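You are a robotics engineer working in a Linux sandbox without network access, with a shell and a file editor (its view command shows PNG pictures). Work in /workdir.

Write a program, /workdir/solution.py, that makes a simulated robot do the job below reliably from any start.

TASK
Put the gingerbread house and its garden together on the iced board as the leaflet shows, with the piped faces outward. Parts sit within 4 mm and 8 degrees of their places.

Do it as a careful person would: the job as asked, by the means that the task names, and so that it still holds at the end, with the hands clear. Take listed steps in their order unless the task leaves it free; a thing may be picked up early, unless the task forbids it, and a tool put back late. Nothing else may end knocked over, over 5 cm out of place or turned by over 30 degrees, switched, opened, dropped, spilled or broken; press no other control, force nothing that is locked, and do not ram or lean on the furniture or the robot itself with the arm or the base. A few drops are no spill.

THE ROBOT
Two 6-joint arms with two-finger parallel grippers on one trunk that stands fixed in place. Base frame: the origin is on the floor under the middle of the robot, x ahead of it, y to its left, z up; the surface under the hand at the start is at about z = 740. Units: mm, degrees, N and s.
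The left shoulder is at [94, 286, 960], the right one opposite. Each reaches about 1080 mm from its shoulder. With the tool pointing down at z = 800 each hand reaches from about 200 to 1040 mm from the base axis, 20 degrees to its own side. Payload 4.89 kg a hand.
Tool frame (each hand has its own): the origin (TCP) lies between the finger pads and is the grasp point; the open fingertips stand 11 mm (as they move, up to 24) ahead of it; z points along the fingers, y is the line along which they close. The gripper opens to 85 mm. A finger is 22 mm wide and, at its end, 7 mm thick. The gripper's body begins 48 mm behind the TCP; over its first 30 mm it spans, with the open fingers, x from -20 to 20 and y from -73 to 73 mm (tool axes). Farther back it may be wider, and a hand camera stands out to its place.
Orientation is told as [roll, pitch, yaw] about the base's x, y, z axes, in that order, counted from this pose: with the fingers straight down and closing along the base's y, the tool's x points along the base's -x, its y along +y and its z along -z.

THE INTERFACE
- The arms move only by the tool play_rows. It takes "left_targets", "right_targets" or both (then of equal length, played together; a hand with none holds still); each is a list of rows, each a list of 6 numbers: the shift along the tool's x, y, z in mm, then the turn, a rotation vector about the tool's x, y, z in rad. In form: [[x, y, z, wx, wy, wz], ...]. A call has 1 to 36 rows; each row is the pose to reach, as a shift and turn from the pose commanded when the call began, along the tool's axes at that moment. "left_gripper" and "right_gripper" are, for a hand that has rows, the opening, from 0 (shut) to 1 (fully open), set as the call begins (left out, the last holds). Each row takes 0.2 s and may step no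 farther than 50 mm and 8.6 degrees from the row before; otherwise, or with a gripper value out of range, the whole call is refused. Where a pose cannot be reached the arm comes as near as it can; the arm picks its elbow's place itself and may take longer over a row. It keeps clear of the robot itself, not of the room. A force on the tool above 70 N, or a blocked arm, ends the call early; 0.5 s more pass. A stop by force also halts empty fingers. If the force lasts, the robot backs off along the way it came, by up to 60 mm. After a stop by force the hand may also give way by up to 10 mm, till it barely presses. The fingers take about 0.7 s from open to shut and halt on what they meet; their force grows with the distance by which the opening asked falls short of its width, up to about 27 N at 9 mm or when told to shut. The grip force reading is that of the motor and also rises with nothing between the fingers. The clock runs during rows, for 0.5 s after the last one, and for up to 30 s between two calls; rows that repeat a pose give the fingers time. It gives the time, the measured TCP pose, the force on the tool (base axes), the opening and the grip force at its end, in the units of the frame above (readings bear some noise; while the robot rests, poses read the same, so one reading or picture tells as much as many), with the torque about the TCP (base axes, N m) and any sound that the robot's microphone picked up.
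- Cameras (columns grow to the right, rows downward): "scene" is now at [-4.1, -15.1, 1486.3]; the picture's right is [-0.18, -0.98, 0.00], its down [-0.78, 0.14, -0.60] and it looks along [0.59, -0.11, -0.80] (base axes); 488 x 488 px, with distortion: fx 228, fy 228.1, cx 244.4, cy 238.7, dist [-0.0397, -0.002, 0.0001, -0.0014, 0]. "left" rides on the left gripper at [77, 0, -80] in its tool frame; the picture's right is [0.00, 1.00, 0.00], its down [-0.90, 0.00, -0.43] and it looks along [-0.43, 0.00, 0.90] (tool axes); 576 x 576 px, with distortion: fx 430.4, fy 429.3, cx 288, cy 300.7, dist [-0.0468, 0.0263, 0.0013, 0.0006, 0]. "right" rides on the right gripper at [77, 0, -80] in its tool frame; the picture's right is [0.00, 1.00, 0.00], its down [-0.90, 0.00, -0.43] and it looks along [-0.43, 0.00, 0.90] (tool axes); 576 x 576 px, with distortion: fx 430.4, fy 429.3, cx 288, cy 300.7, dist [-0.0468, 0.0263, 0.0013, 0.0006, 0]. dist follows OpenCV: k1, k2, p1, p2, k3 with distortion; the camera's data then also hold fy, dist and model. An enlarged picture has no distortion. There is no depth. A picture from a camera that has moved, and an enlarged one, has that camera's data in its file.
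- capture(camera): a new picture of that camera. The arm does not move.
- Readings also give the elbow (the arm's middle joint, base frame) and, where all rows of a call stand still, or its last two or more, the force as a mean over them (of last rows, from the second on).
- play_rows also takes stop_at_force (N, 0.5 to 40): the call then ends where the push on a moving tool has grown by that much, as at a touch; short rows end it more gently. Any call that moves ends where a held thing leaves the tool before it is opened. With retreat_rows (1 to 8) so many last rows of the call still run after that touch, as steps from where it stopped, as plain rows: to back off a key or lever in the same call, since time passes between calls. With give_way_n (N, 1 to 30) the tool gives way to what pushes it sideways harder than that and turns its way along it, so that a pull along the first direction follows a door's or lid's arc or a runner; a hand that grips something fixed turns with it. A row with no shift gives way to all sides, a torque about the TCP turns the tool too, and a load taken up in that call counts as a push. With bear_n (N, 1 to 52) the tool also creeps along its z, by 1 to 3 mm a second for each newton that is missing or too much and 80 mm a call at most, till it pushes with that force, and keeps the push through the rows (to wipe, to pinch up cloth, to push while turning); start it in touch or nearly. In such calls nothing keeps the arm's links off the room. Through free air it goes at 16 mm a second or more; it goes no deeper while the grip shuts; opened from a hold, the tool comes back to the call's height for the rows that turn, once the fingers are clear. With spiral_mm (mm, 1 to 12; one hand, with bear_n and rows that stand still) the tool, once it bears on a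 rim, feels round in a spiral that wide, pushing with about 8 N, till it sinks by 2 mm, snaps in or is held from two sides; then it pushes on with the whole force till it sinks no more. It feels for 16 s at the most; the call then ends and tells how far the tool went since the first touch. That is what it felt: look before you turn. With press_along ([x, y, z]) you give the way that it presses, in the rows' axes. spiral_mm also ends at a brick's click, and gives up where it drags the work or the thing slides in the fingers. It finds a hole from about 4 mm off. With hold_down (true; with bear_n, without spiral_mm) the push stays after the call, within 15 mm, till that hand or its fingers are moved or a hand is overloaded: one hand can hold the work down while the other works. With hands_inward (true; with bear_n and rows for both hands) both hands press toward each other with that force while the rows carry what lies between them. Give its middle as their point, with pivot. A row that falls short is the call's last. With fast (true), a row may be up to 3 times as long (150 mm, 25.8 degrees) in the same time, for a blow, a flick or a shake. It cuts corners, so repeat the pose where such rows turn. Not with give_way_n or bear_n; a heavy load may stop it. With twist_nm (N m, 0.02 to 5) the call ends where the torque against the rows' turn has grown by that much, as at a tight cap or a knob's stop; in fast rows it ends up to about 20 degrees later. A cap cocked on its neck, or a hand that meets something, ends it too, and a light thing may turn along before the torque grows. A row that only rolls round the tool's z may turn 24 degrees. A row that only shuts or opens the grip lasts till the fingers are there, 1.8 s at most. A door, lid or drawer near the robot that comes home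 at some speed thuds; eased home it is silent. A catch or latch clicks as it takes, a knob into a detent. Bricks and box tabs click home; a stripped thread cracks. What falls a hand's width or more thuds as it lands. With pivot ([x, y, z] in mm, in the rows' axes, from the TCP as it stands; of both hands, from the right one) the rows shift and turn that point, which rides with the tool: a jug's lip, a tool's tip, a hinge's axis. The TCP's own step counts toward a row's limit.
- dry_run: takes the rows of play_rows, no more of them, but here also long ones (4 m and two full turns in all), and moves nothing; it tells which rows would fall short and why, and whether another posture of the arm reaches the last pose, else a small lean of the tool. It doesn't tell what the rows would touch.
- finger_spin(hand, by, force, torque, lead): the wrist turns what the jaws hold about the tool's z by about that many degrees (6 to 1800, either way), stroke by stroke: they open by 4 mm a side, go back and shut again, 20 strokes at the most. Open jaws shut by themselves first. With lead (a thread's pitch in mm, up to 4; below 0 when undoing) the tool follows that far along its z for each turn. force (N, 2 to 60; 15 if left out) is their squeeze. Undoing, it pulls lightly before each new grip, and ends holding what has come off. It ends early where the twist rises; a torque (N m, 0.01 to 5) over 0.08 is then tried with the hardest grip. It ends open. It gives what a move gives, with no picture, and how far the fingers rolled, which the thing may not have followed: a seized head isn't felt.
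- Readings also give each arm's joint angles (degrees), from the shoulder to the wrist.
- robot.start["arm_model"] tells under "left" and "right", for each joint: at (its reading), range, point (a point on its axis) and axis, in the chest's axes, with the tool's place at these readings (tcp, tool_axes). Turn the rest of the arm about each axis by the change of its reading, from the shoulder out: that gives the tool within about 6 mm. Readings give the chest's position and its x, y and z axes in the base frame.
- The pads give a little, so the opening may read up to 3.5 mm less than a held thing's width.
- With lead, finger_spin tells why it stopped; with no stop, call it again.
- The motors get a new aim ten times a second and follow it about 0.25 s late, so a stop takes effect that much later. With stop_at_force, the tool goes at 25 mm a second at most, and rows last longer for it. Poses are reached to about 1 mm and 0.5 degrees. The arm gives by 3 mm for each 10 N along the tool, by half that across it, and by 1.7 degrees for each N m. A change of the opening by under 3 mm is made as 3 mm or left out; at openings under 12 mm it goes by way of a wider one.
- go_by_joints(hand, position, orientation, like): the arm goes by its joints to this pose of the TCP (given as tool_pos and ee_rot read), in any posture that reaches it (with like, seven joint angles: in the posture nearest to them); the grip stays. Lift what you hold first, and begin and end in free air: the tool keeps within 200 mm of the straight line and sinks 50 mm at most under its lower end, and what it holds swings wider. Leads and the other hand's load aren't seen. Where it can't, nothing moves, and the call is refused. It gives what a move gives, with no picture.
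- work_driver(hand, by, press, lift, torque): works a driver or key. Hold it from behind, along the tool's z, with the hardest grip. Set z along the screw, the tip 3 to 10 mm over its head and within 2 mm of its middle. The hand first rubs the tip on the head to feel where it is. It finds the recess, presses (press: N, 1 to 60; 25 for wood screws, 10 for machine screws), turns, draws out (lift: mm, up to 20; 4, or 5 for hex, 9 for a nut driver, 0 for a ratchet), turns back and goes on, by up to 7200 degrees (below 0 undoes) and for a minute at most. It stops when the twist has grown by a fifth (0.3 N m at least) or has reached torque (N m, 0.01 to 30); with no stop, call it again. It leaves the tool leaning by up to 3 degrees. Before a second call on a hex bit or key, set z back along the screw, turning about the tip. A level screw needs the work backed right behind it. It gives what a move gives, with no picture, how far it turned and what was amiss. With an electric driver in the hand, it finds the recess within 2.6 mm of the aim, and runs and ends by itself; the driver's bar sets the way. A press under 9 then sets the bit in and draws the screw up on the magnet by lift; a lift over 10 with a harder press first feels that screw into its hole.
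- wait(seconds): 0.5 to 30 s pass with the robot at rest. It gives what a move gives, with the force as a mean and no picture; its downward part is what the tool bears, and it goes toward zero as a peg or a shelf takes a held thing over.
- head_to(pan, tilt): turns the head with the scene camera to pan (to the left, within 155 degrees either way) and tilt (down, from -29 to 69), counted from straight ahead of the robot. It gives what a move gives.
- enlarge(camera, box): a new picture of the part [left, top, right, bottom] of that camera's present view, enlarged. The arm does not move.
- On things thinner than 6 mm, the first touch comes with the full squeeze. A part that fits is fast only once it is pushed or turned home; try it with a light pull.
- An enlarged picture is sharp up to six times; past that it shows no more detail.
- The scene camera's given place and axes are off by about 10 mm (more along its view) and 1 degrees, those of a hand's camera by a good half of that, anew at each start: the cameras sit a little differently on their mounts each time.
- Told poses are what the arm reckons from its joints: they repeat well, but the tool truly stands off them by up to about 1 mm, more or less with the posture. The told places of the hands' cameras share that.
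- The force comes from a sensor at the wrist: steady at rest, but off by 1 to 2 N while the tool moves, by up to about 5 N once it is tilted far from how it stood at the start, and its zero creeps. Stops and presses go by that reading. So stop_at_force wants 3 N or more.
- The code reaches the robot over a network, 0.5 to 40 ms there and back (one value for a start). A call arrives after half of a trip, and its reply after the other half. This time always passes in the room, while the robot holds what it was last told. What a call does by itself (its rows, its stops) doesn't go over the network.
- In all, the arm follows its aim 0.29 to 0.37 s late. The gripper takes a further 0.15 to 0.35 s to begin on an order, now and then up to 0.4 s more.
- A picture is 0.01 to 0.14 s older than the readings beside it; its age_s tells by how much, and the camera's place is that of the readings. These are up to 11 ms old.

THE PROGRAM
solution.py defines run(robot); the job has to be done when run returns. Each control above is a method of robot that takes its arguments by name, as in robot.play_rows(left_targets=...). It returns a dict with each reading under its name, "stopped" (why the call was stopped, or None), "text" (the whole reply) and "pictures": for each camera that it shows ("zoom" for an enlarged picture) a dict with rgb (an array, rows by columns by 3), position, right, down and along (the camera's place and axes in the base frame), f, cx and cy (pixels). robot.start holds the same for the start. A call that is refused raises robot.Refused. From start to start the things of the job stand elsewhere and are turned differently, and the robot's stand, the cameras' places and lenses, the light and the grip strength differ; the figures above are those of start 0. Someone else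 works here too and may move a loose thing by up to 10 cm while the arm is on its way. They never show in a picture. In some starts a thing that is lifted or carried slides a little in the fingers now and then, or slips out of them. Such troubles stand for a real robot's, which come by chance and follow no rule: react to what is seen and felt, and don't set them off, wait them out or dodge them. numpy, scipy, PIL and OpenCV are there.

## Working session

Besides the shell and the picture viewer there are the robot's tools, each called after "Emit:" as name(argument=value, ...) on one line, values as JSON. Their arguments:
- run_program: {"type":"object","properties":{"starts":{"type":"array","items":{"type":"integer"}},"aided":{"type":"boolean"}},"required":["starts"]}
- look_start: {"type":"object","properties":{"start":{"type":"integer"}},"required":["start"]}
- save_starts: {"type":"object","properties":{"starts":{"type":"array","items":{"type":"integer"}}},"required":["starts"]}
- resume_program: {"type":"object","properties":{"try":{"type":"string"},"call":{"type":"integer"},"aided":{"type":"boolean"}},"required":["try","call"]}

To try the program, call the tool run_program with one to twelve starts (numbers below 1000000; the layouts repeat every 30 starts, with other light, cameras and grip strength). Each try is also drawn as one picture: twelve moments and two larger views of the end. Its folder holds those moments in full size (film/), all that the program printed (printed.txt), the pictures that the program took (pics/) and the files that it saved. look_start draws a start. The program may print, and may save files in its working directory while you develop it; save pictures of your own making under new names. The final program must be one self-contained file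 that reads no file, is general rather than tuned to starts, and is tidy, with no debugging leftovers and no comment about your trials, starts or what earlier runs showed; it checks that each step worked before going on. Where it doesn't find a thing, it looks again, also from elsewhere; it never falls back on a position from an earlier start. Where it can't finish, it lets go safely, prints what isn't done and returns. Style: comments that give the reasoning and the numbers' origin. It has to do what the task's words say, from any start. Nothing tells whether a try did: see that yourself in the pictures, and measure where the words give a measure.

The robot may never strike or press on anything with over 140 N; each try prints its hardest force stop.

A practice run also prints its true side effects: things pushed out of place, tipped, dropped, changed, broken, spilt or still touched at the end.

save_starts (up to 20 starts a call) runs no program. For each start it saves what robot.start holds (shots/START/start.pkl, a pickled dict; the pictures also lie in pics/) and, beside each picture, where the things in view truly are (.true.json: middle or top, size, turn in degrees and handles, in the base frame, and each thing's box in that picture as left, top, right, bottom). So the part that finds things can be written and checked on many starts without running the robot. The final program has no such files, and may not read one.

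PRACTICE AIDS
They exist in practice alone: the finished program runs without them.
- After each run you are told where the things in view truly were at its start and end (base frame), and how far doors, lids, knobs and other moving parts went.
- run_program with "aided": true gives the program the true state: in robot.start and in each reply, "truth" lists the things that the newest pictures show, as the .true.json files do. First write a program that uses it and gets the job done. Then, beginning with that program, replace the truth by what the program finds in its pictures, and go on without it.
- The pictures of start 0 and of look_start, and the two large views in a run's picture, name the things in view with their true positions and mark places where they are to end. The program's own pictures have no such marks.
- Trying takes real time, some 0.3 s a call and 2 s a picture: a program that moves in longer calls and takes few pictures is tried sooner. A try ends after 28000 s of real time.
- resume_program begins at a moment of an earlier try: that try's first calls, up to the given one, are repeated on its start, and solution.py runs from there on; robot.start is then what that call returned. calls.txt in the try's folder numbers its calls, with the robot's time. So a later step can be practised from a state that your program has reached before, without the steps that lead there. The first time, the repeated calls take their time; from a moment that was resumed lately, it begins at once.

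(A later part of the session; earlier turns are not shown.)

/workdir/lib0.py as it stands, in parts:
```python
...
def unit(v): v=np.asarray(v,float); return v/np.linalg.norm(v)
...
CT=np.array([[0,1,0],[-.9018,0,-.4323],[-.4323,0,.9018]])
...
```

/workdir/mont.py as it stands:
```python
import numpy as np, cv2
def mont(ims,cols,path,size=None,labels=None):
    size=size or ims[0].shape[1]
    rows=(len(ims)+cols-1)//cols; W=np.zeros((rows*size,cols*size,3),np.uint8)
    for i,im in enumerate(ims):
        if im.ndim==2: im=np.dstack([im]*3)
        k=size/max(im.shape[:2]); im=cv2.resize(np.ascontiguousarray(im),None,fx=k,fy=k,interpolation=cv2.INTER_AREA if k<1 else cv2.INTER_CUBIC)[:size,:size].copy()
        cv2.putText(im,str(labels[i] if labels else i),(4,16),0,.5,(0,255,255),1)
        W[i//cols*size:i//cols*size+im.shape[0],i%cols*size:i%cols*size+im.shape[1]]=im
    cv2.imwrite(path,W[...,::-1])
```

View /workdir/pics/a.png

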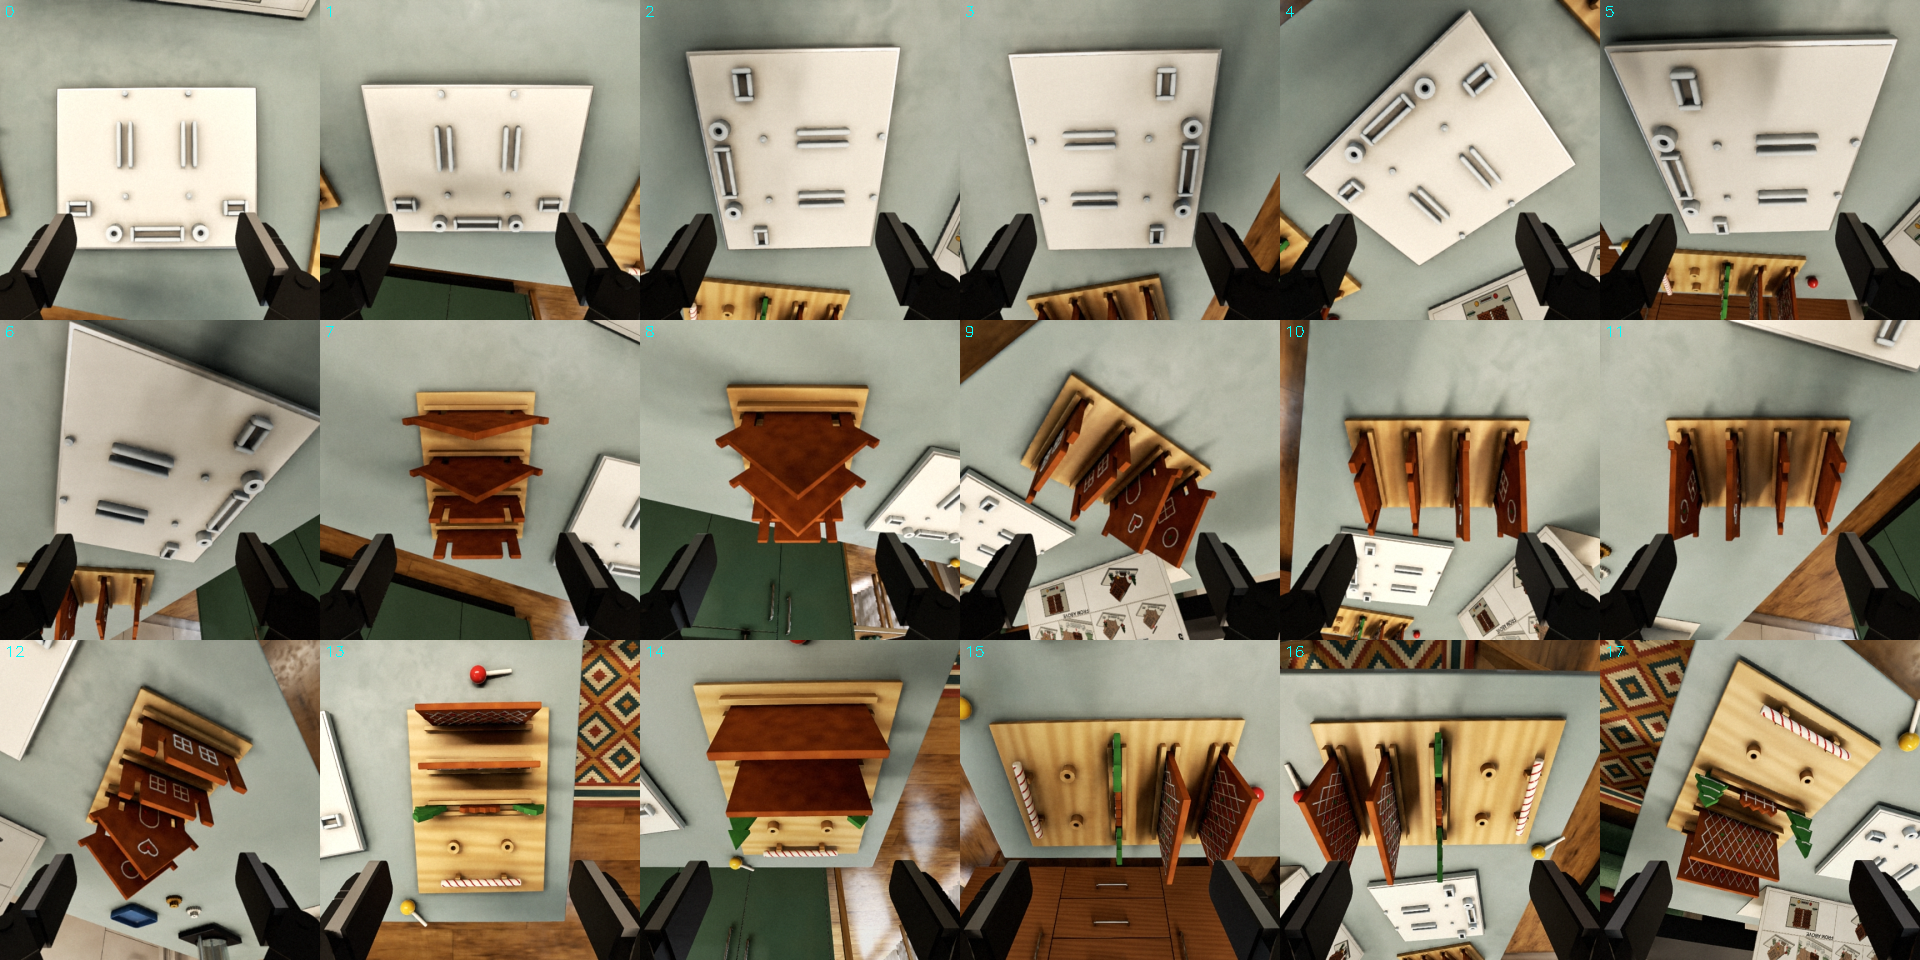

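```bash
cd /workdir; python3 -c "
import pickle;from mont import *
V=pickle.load(open('runs/007_start0/views.pkl','rb'))
mont([V[i]['rgb'] for i in (1,3,11,13,26,28)],3,'pics/a.png',576,labels=(1,3,11,13,26,28))
mont([V[i]['rgb'] for i in (41,43,61,62,63,86,87,88,76)],3,'pics/b.png',576,labels=(41,43,61,62,63,86,87,88,76))
"
```

```text
(no output)
```

View /workdir/pics/a.png

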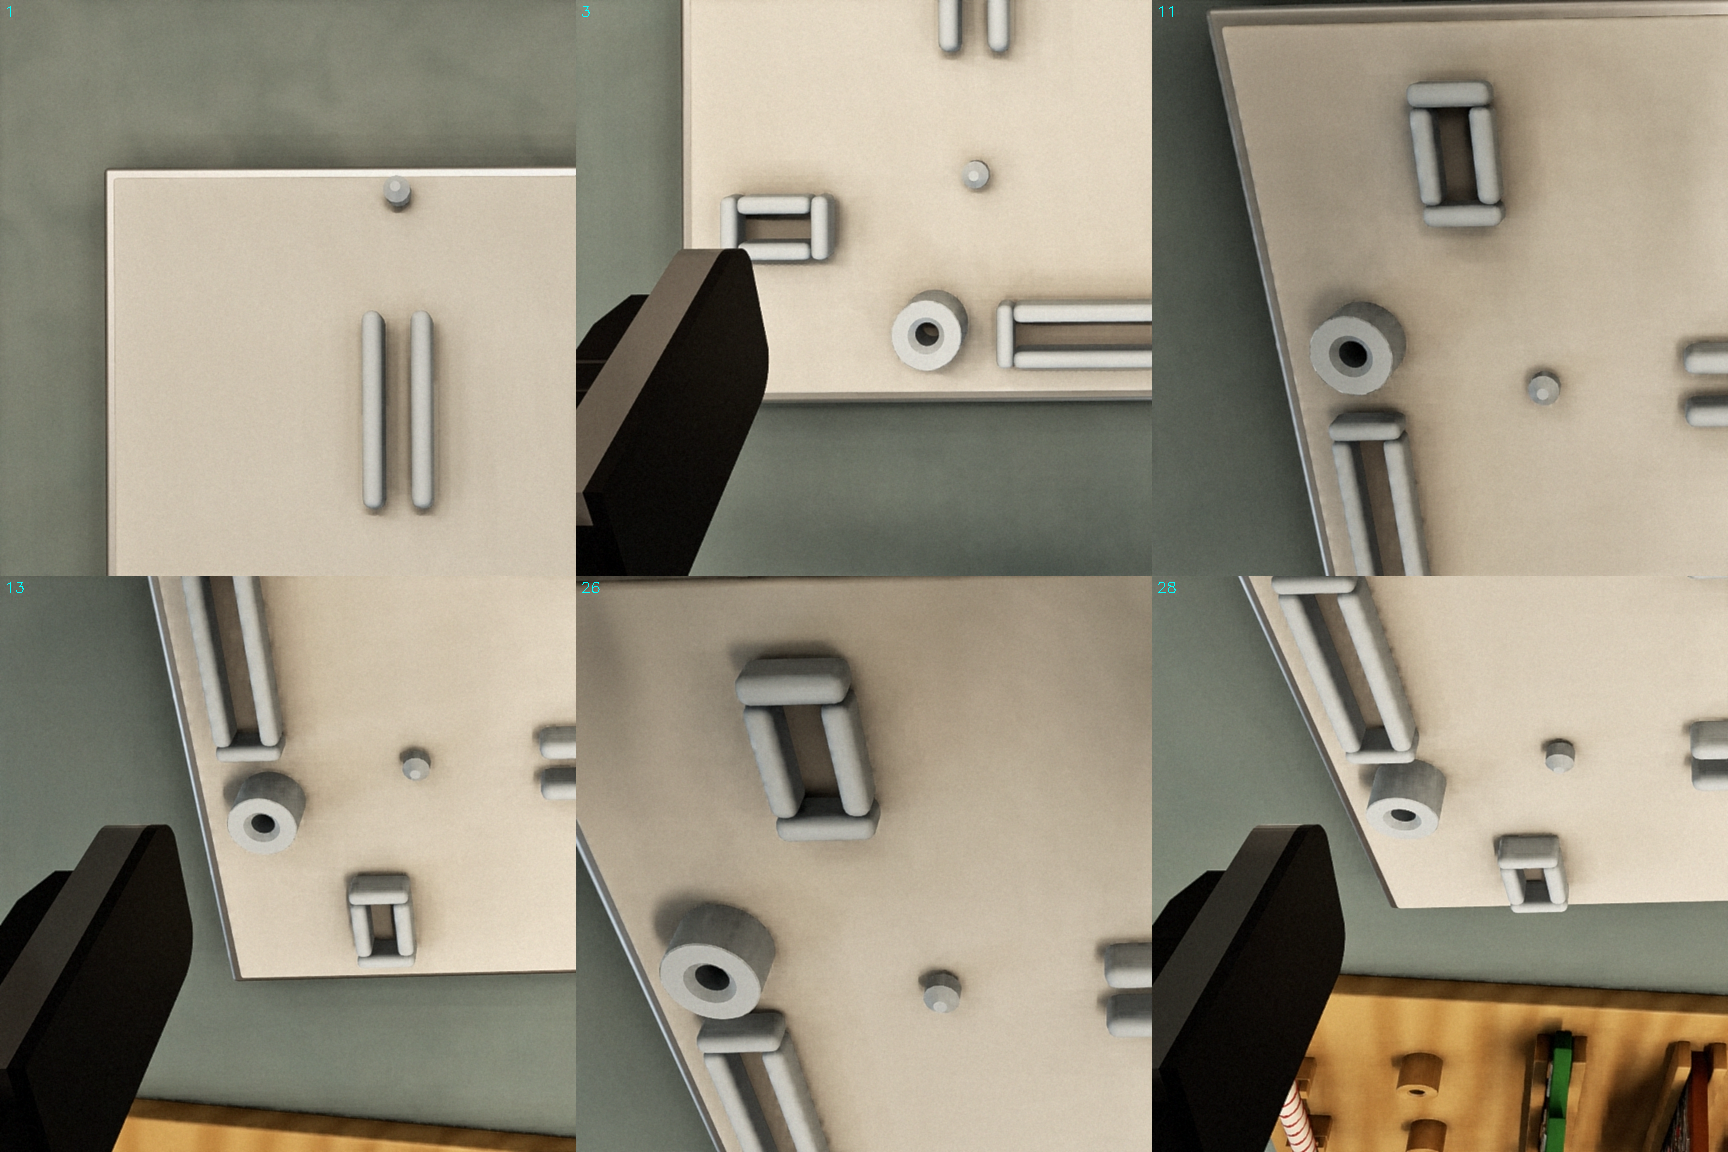

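View /workdir/pics/b.png

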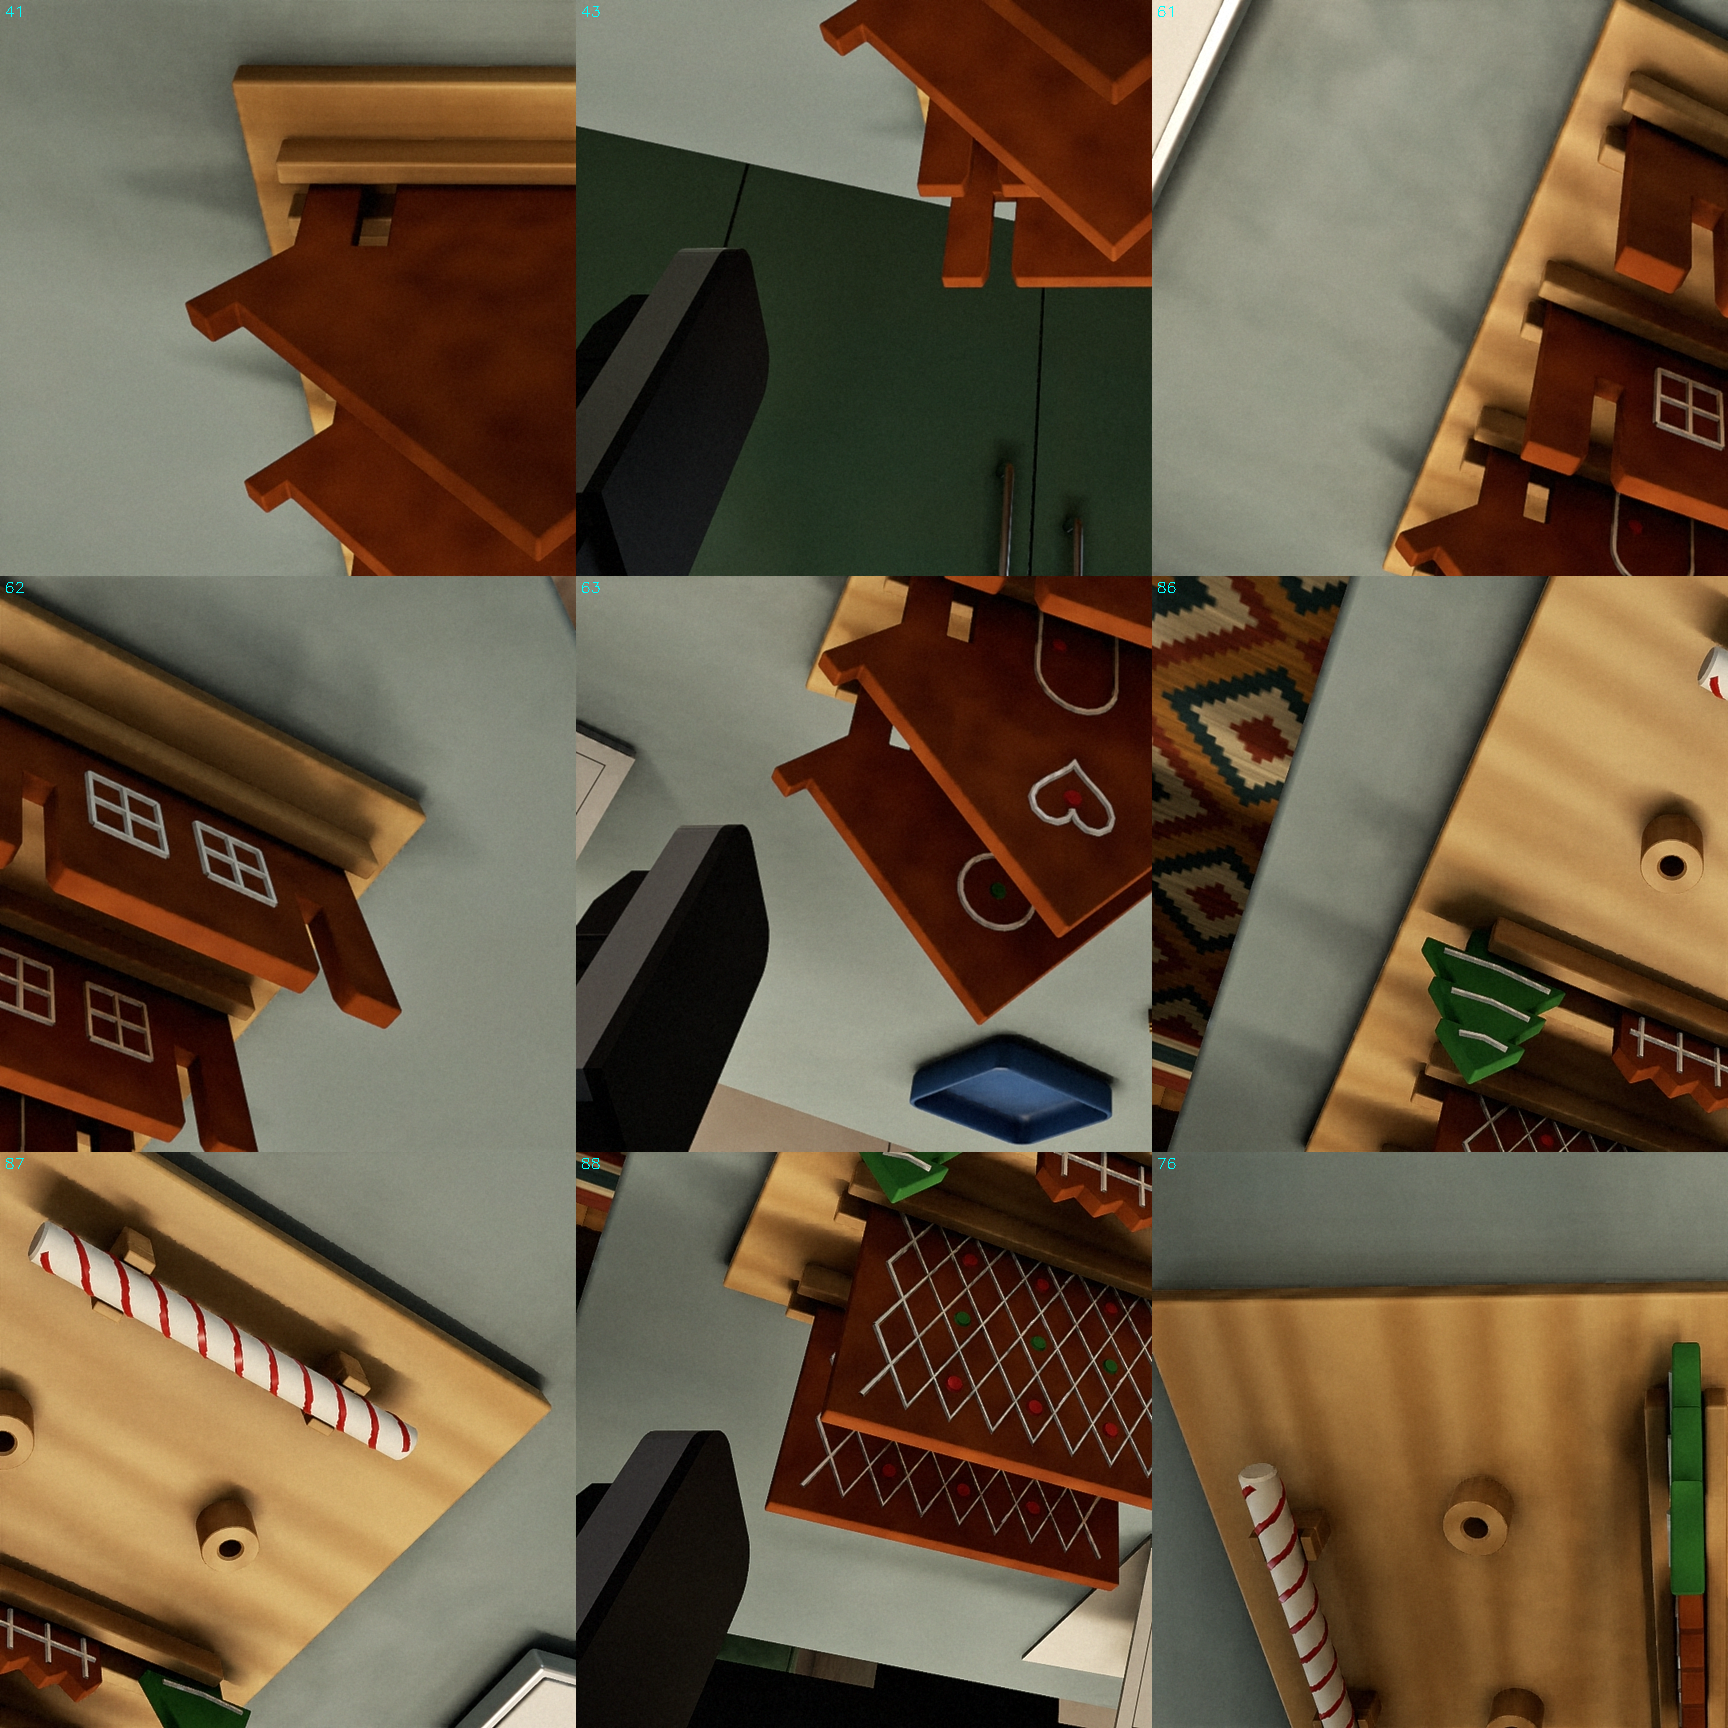

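```bash
cd /workdir; cat > cal0.py <<'E'
import pickle,numpy as np,cv2,itertools
from scipy.optimize import least_squares
from lib0 import *
V=pickle.load(open('runs/007_start0/views.pkl','rb'))
for v in V[:2]: print({k:x for k,x in v.items() if k!='rgb'})
for v in V[::5]:
    C=np.array([v['right'],v['down'],v['along']]).T
    print(v['hand'],v['R'].T@(v['position']-v['p']),Rot.from_matrix(CT@v['R'].T@C).as_rotvec(degrees=True))
sift=cv2.SIFT_create(1500,contrastThreshold=.02)
F=[]
for v in V:
    if not v['zoom']: F.append(None);continue
    k,d=sift.detectAndCompute(cv2.cvtColor(v['rgb'],cv2.COLOR_RGB2GRAY),None)
    p=np.array([x.pt for x in k]); F.append((np.c_[(p-[v['cx'],v['cy']])/v['f'],np.ones(len(p))],d))
def pose(v,x):
    C=np.array([v['right'],v['down'],v['along']]).T
    return v['position']+C@x[:3],C@Rot.from_rotvec(x[3:]/1000).as_matrix()
def res(x,M):
    r=[]
    for i,j,a,b in M:
        pi,Ci=pose(V[i],x);pj,Cj=pose(V[j],x);A=a@Ci.T;B=b@Cj.T;t=unit(pj-pi)
        r.append(np.sum(np.cross(A,B)*t,1)/np.sqrt(np.sum(np.cross(A,t)**2,1)+np.sum(np.cross(B,t)**2,1))*430)
    return np.concatenate(r)
X={}
for h in('left','right'):
    M=[]
    I=[i for i,v in enumerate(V) if v['zoom'] and v['hand']==h]
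    for i,j in itertools.combinations(I,2):
        if i//5==j//5: continue
        m=[a for a,b in cv2.BFMatcher().knnMatch(F[i][1],F[j][1],k=2) if a.distance<.7*b.distance]
        if len(m)<3: continue
        a=F[i][0][[x.queryIdx for x in m]];b=F[j][0][[x.trainIdx for x in m]]
        ok=(abs(res(np.zeros(6),[(i,j,a,b)]))<15)&(np.linalg.norm(a-b,axis=1)>.01)
        if ok.sum()>=3:M.append((i,j,a[ok],b[ok]))
    x=np.zeros(6)
    for fs in(5,1,.4):
        s=least_squares(lambda x:np.r_[res(x,M),x/20],x,loss='cauchy',f_scale=fs);x=s.x
    r=res(x,M);print(h,x,len(r),np.median(abs(r)),np.sqrt(np.diag(np.linalg.inv(s.jac.T@s.jac)))*.4);X[h]=x
pickle.dump(X,open('cal0.pkl','wb'))
E
python3 cal0.py
```

```text
{'position': array([ 709.2,  -68.8, 1049.1]), 'right': array([-0.19,  0.98, -0.  ]), 'down': array([0.98, 0.19, 0.  ]), 'along': array([ 0., -0., -1.]), 'f': 430.4, 'cx': 288.0, 'cy': 300.7, 'fy': 429.3, 'dist': array([-0.05,  0.03,  0.  ,  0.  ,  0.  ]), 'model': 'radial', 'age_s': 0.113, 'tag': ([709, -69, 750], (300, 11, 90)), 'hand': 'right', 'p': array([743.2, -62.2, 944.7]), 'R': array([[-0.89, -0.19, -0.42],
       [-0.17,  0.98, -0.08],
       [ 0.43, -0.  , -0.9 ]]), 'zoom': False, 'q': [16.8, 65.0, 0.0, 15.3, 54.8, 87.5, 5.5]}
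{'position': array([ 709.2,  -68.8, 1049.2]), 'right': array([-0.19,  0.98, -0.  ]), 'down': array([0.98, 0.19, 0.  ]), 'along': array([ 0., -0., -1.]), 'f': 1010.4, 'cx': 546.9, 'cy': 506.5, 'age_s': 0.123, 'tag': ([709, -69, 750], (300, 11, 90)), 'hand': 'right', 'p': array([743.2, -62.2, 944.7]), 'R': array([[-0.89, -0.19, -0.42],
       [-0.17,  0.98, -0.08],
       [ 0.43, -0.  , -0.9 ]]), 'zoom': True, 'q': [16.8, 65.0, 0.0, 15.3, 54.8, 87.5, 5.5]}
right [ 76.34  -0.25 -79.19] [ 0.01  0.02 -0.04]
right [ 76.52  -0.48 -79.07] [-0.    0.12 -0.02]
right [ 77.13  -0.22 -78.99] [ 0.08 -0.07 -0.07]
right [ 76.83   0.34 -79.08] [0.12 0.14 0.01]
right [ 77.25   0.04 -79.21] [ 0.18 -0.12 -0.1 ]
right [ 77.3   -0.47 -78.96] [ 0.09 -0.   -0.11]
right [ 77.01   0.5  -79.3 ] [0.14 0.12 0.08]
right [ 76.22  -0.24 -79.37] [ 0.02  0.01 -0.02]
right [ 76.9   -0.26 -79.02] [0.03 0.04 0.  ]
right [ 77.88  -0.13 -79.45] [ 0.19 -0.06 -0.12]
right [ 77.23  -0.37 -79.19] [ 0.06 -0.02 -0.09]
right [ 76.88   0.56 -79.03] [0.16 0.07 0.1 ]
right [ 77.31   0.3  -79.66] [ 0.28  0.05 -0.05]
left [ 77.24   0.1  -79.34] [0.06 0.07 0.03]
left [ 77.25   0.18 -79.21] [0.03 0.05 0.02]
left [ 76.68   0.27 -79.33] [ 0.08 -0.07 -0.11]
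left [ 77.09  -0.29 -79.37] [0.21 0.06 0.05]
left [ 77.01  -0.35 -79.57] [0.29 0.03 0.04]
left [-0.63  0.12 -4.89  7.35  6.2   3.56] 285 1.8232248282829442 [0.95 0.82 4.04 2.03 3.06 4.08]
right [ 1.75 -2.84 -4.93 -6.41  5.09  8.91] 1674 5.342873793706062 [0.1  0.2  0.4  0.57 0.33 0.63]
```

```bash
cd /workdir; cat > rect.py <<'E'
import pickle,numpy as np,cv2
from lib0 import *
from mont import mont
def proj(v,X,x=None):
    C=np.array([v['right'],v['down'],v['along']]).T; p=v['position']
    if x is not None: p,C=p+C@x[:3],C@Rot.from_rotvec(x[3:]/1000).as_matrix()
    c=(X-p)@C; u=c[...,0]/c[...,2]; w=c[...,1]/c[...,2]
    if 'dist' in v:
        k1,k2,p1,p2,k3=v['dist'];r=u*u+w*w;g=1+k1*r+k2*r*r
        u,w=u*g+2*p1*u*w+p2*(r+2*u*u),w*g+p1*(r+2*w*w)+2*p2*u*w
    return np.stack([u*v['f']+v['cx'],w*v.get('fy',v['f'])+v['cy']],-1)
def rect(vs,o,eu,ev,ur,vr,s=4,x=None,grid=10,gam=1):
    U,W=np.meshgrid(np.arange(ur[0],ur[1],1/s),np.arange(vr[1],vr[0],-1/s))
    X=np.array(o)+U[...,None]*eu+W[...,None]*ev; out=np.zeros(U.shape+(3,),np.uint8)
    for v in vs:
        m=proj(v,X,x).astype('f4'); ok=(m>1).all(-1)&(m<v['rgb'].shape[0]-2).all(-1)
        out[ok]=cv2.remap(v['rgb'],m[...,0],m[...,1],cv2.INTER_CUBIC)[ok]
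    out=(255*(out/255)**gam).astype('u1');o2=out.copy()
    for a in range(int(np.ceil(ur[0]/grid))*grid,ur[1],grid):
        c=int((a-ur[0])*s);cv2.line(o2,(c,0),(c,9999),(0,200,255),1)
        if a%(2*grid)==0:cv2.putText(out,str(a),(c+1,out.shape[0]-3),0,.4,(0,0,255),1)
    for a in range(int(np.ceil(vr[0]/grid))*grid,vr[1],grid):
        c=int((vr[1]-a)*s);cv2.line(o2,(0,c),(9999,c),(0,200,255),1)
        if a%(2*grid)==0:cv2.putText(out,str(a),(1,c-2),0,.4,(0,0,255),1)
    return cv2.addWeighted(out,.7,o2,.3,0)
def ax(y): y=np.radians(y);return np.array([np.cos(y),np.sin(y),0]),np.array([-np.sin(y),np.cos(y),0])
E
python3 -c "
from rect import *
V=pickle.load(open('runs/007_start0/views.pkl','rb'))
ex,ey=ax(101)
cv2.imwrite('pics/a.png',rect(V[0:5],[709,-69,762],ex,ey,(-140,140),(-115,115),5)[...,::-1])
"
```

```text
(no output)
```

View /workdir/pics/a.png

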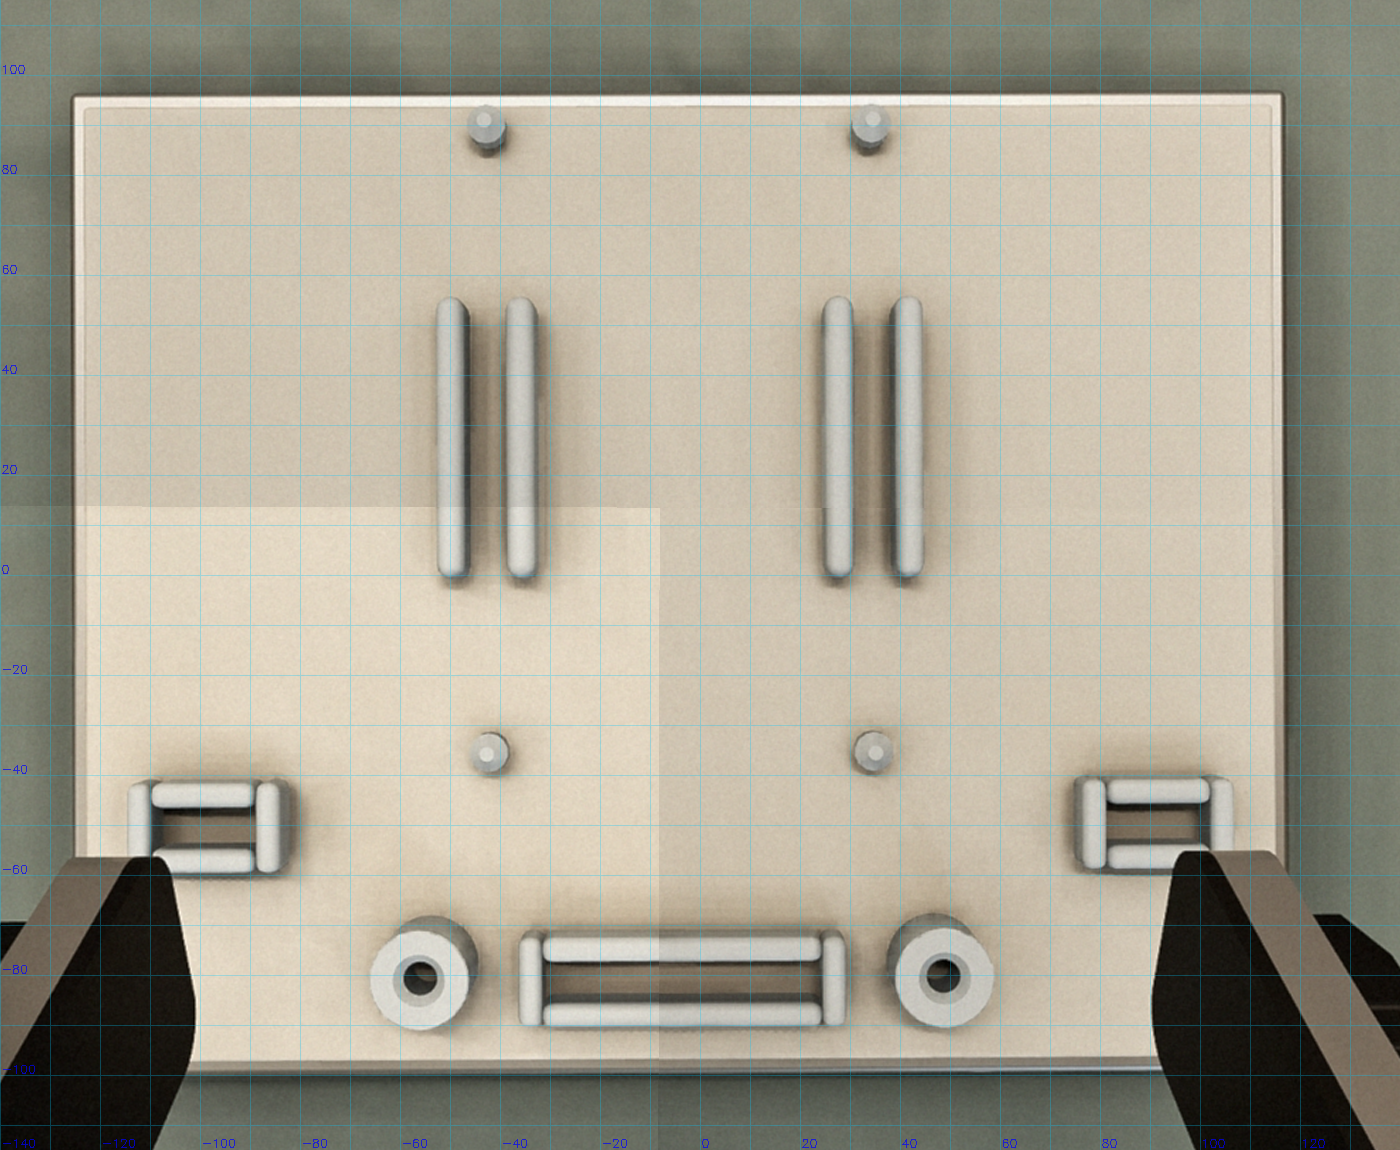

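```bash
mkdir -p /workdir/src; cd /workdir; cat > src/a_geom.py <<'E'
import itertools

import cv2
import numpy as np
from scipy.spatial import ConvexHull
from scipy.spatial.transform import Rotation

# ------------------------------------------------------------------ geometry
# Lengths are in mm and angles in degrees. A pose is a 4 x 4 matrix.

X, Y, Z = np.eye(3)


def unit(v):
    v = np.asarray(v, float)
    return v / np.maximum(np.linalg.norm(v, axis=-1, keepdims=True), 1e-9)


def frame(axes=np.eye(3), at=(0, 0, 0)):
    pose = np.eye(4)
    pose[:3, :3], pose[:3, 3] = axes, at
    return pose


def shift(*v):
    return frame(at=np.ravel(v))


def turn(axis, angle):
    return frame(Rotation.from_rotvec(np.radians(angle) * np.asarray(axis, float)).as_matrix())


def inv(pose):
    return frame(pose[:3, :3].T, -pose[:3, :3].T @ pose[:3, 3])


def apply(pose, points):
    return np.asarray(points, float) @ pose[:3, :3].T + pose[:3, 3]


def from_step(v):
    """The pose of a shift (mm) and a rotation vector (rad)."""
    return frame(Rotation.from_rotvec(v[3:]).as_matrix(), v[:3])


def to_step(pose):
    return np.r_[pose[:3, 3], Rotation.from_matrix(pose[:3, :3]).as_rotvec()]


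def gap(a, b):
    """Distance and angle between two poses."""
    step = to_step(inv(a) @ b)
    return np.linalg.norm(step[:3]), np.degrees(np.linalg.norm(step[3:]))


def heading(angle):
    return np.array([np.cos(np.radians(angle)), np.sin(np.radians(angle)), 0])


def bearing(v):
    return np.degrees(np.arctan2(v[1], v[0]))


class Solid:
    """A convex piece of one material: its face planes, and samples along its edges."""

    def __init__(self, corners, material, spacing=4.0, fitted=True):
        self.corners, self.material = np.array(corners, float), material
        hull = ConvexHull(self.corners)
        self.planes = hull.equations[np.unique(hull.equations.round(5), axis=0, return_index=True)[1]]
        samples = []  # point, direction, and the normals of the two faces that meet there
        for i, face in enumerate(hull.simplices):
            for k, j in enumerate(hull.neighbors[i]):
                first, second = hull.equations[[i, j], :3]
                if fitted and i < j and first @ second < 0.9999:
                    a, b = self.corners[np.delete(face, k)]
                    n = max(1, round(np.linalg.norm(b - a) / spacing))
                    samples += [[a + (b - a) * (m + 0.5) / n, unit(b - a), first, second] for m in range(n)]
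        self.edges = np.array(samples).reshape(-1, 4, 3)


def block(xs, ys, zs, material, **options):
    return Solid(list(itertools.product(xs, ys, zs)), material, **options)


def slab(outline, material, **options):
    """A piece of a biscuit: a convex outline in x and z, 7 mm thick along y."""
    return Solid([(x, y, z) for x, z in outline for y in (-3.5, 3.5)], material, **options)


def rod(a, b, radius, material, sides=16, **options):
    a, b = np.array(a, float), np.array(b, float)
    u = unit(np.cross(b - a, [0.36, 0.48, 0.8]))
    v = unit(np.cross(b - a, u))
    angles = np.arange(sides) * 2 * np.pi / sides
    ring = radius * (np.outer(np.cos(angles), u) + np.outer(np.sin(angles), v))
    return Solid(np.r_[a + ring, b + ring], material, **options)


class Body:
    """A rigid thing. Its pose is in the base frame, or in the tool frame of the hand that holds it."""

    def __init__(self, name, solids, pose=None, hand=None):
        self.name, self.solids, self.pose, self.hand = name, solids, pose, hand
        most = max(len(s.planes) for s in solids)
        self.planes = np.array([np.resize(s.planes, (most, 4)) for s in solids], np.float32)
        self.materials = np.array([s.material for s in solids], object)
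        self.edges = np.concatenate([s.edges for s in solids])
        self.edge_materials = np.repeat(self.materials, [len(s.edges) for s in solids])
        self.corners = np.concatenate([s.corners for s in solids])
        self.middle = (self.corners.min(0) + self.corners.max(0)) / 2
        self.radius = np.linalg.norm(self.corners - self.middle, axis=1).max()

    def cast(self, origin, rays):
        """For unit rays in the body's frame: the distance to the first solid hit, and its material."""
        distance, material = np.full(len(rays), np.inf), np.full(len(rays), "", object)
        near = np.linalg.norm(np.cross(self.middle - origin, rays), axis=1) < self.radius
        if near.any():
            normals = self.planes[..., :3]
            height = (normals @ origin + self.planes[..., 3]).astype(np.float32)
            rate = np.tensordot(rays[near].astype(np.float32), normals, (1, 2))
            t = -height / np.where(np.abs(rate) < 1e-7, 1e-7, rate)
            enter = np.where(rate <= -1e-7, t, 0).max(2)
            leave = np.where(rate > -1e-7, t, np.inf).min(2)
            enter = np.where(enter < leave, enter, np.inf)
            distance[near], material[near] = enter.min(1), self.materials[enter.argmin(1)]
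        return distance, material
E
cat > dev.py <<'E'
import glob,pickle,os,sys,json,time
for _f in sorted(glob.glob('/workdir/src/*.py')): exec(compile(open(_f).read(),_f,'exec'))
from mont import mont
np.set_printoptions(suppress=True,precision=2,linewidth=170)
E
cat > cal1.py <<'E'
# rough hand-eye from lollipop holes + board outline to get going
from rect import *
from scipy.optimize import least_squares
V=pickle.load(open('runs/007_start0/views.pkl','rb'))
ex,ey=ax(101);o=np.array([709,-69,740.])
obs=[]
for i,v in enumerate(V[:35]):
    if not v['zoom']: continue
    g=cv2.GaussianBlur(v['rgb'].mean(2),(0,0),1)
    for s in(-1,1):
        c=proj(v,o+ex*53*s-ey*82+Z*28)
        if (c<30).any() or (c>545).any(): continue
        n,lab,st,cen=cv2.connectedComponentsWithStats((g<70).astype('u1'))
        k=[j for j in range(1,n) if 100<st[j,4]<900 and np.linalg.norm(cen[j]-c)<50 and max(st[j,2:4])<36]
        if len(k)==1: obs.append((i,s,cen[k[0]]))
def res(x):
    return np.concatenate([proj(V[i],o+ex*(x[6]+s*x[9])+ey*(x[7]+s*x[10])+Z*x[8],x[:6])-c for i,s,c in obs]+[x[:6]/30])
s=least_squares(res,np.r_[np.zeros(6),0,-82,28,53,0],loss='soft_l1');print(len(obs),s.x,np.abs(s.fun).mean(),np.sqrt(np.diag(np.linalg.inv(s.jac.T@s.jac))))
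x=s.x[:6];pickle.dump(x,open('cal1.pkl','wb'))
ex,ey=ax(114)
A=rect(V[40:45],[649,-403,750]+ey*3.5,ex,Z,(-90,90),(-12,135),5,x,gam=.7)
B=rect(V[60:65],[814,-331,750]-ey*3.5,ex,Z,(-90,90),(-12,135),5,x,gam=.7)
cv2.imwrite('pics/a.png',np.hstack([A,B])[...,::-1])
E
python3 cal1.py
```

```text
13 [  1.66  -0.83  -9.96  -2.07   5.33  10.59  -1.24 -80.94  28.8   52.92  -0.38] 0.34664453676642226 [1.02 0.96 3.59 3.05 3.6  6.16 0.58 1.04 0.51 0.7  0.37]
```

View /workdir/pics/a.png

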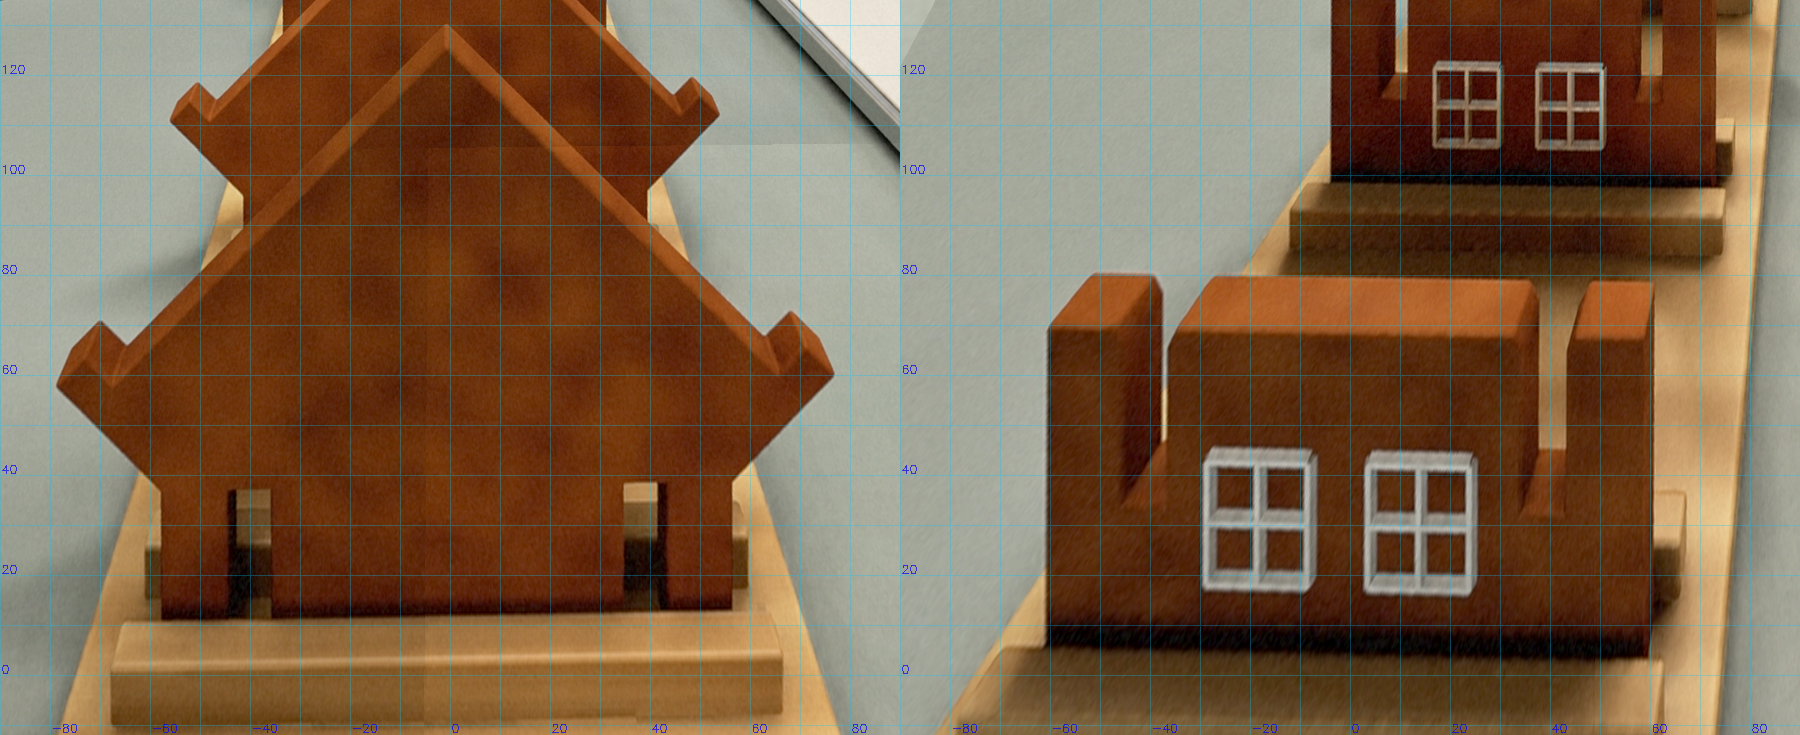

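```bash
cd /workdir; python3 -c "
from rect import *
V=pickle.load(open('runs/007_start0/views.pkl','rb'))
ex,ey=ax(91)
A=rect(V[65:70],[719,255,750],ex,ey,(-110,110),(-150,150),3.2,gam=.7)
B=rect(V[85:90],[719,255,750]-ey*3.5,ex,Z,(-110,110),(-15,100),5,gam=.6)
ex,ey=ax(114);x=pickle.load(open('cal1.pkl','rb'))
C=rect(V[50:55],[732,-367,762],-ey,ex,(-137,138),(-95,0),4,x,gam=.6)
W=np.zeros((960,1810,3),'u1');W[:A.shape[0],:A.shape[1]]=A;W[:B.shape[0],706:706+B.shape[1]]=B;W[578:578+C.shape[0],706:706+C.shape[1]]=C
cv2.imwrite('pics/a.png',W[...,::-1])
"
```

```text
(no output)
```

View /workdir/pics/a.png

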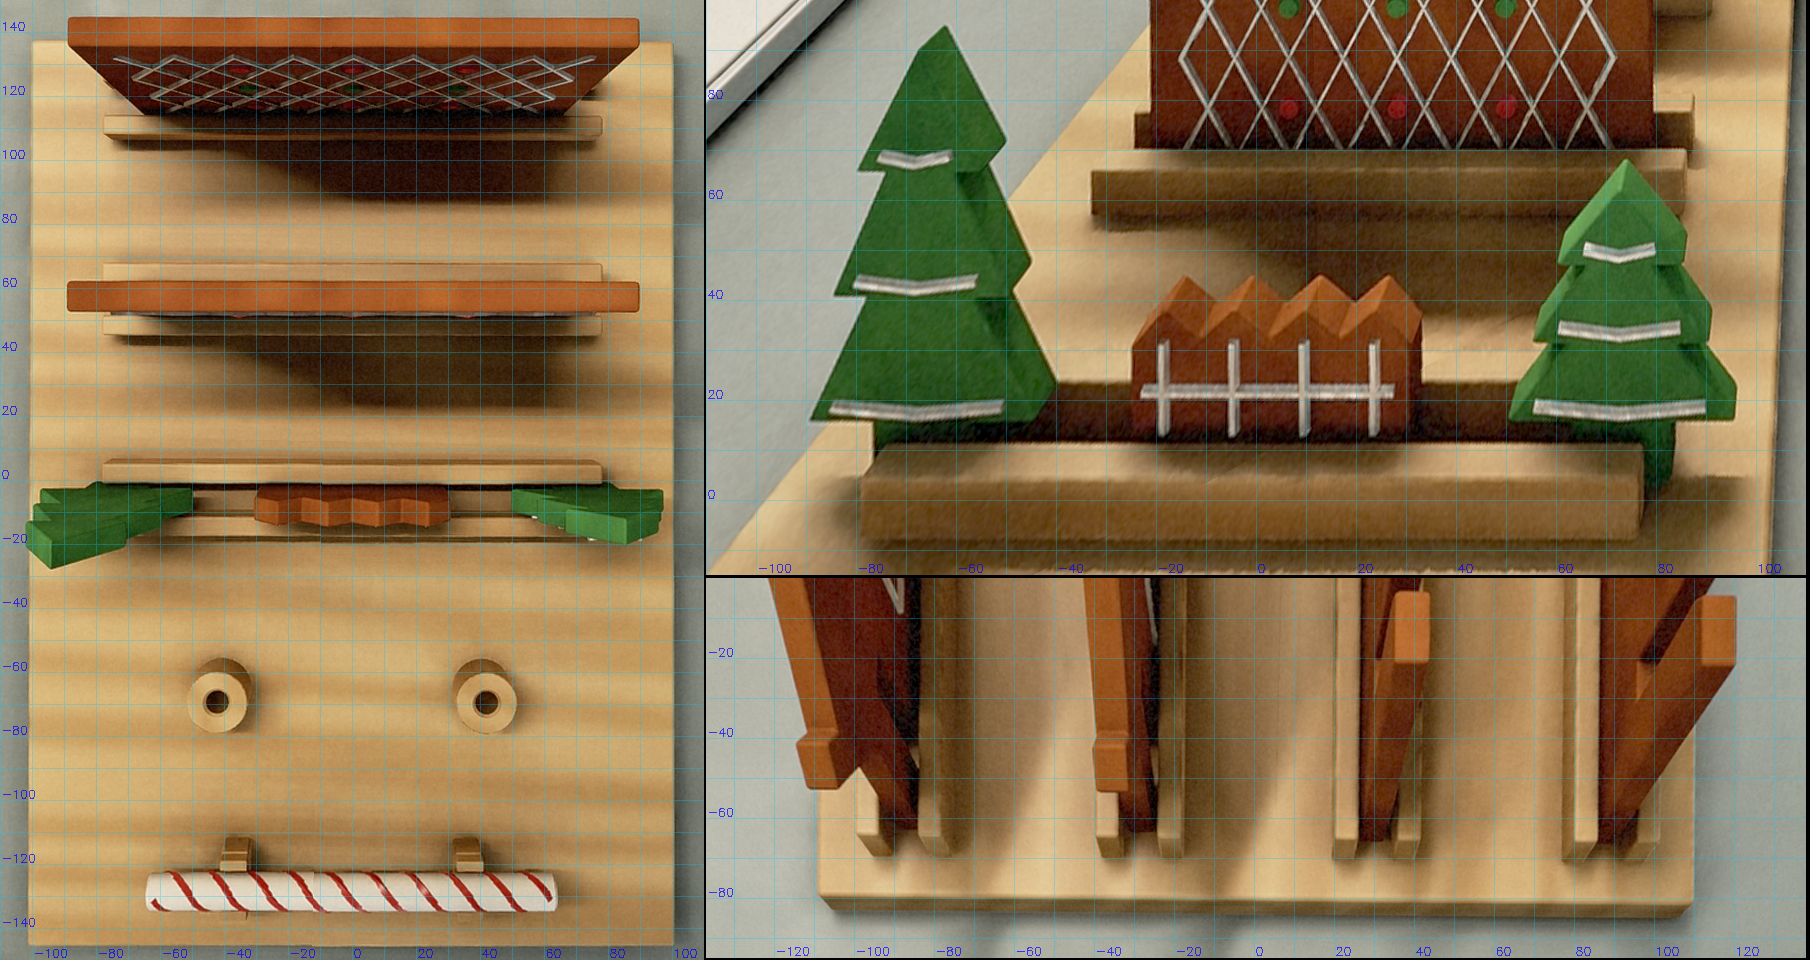

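```bash
cd /workdir; python3 -c "
from dev import *
ims=[]
for s in (0,3,11,13,14,27):
    d=pickle.load(open(f'shots/{s}/start.pkl','rb'));T=json.load(open(f'shots/{s}/pics/000_right.true.json'))['things']
    b=[t for t in T if t['name'][:4]=='iced'][0]['box'];im=d['pictures']['right']['rgb']
    cx,cy=np.clip([(b[0]+b[2])//2,(b[1]+b[3])//2],170,406);im=im[cy-170:cy+170,cx-170:cx+170]
    f=cv2.GaussianBlur(im.astype('f4'),(0,0),.8);w=(f[...,0]-f[...,2])/(f[...,0]+f[...,2]+12)
    ims.append((im,np.clip(128+(w-np.median(w))*1200,0,255).astype('u1')))
mont([a for a,b in ims]+[b for a,b in ims],6,'pics/a.png',320)
"
```

```text
(no output)
```

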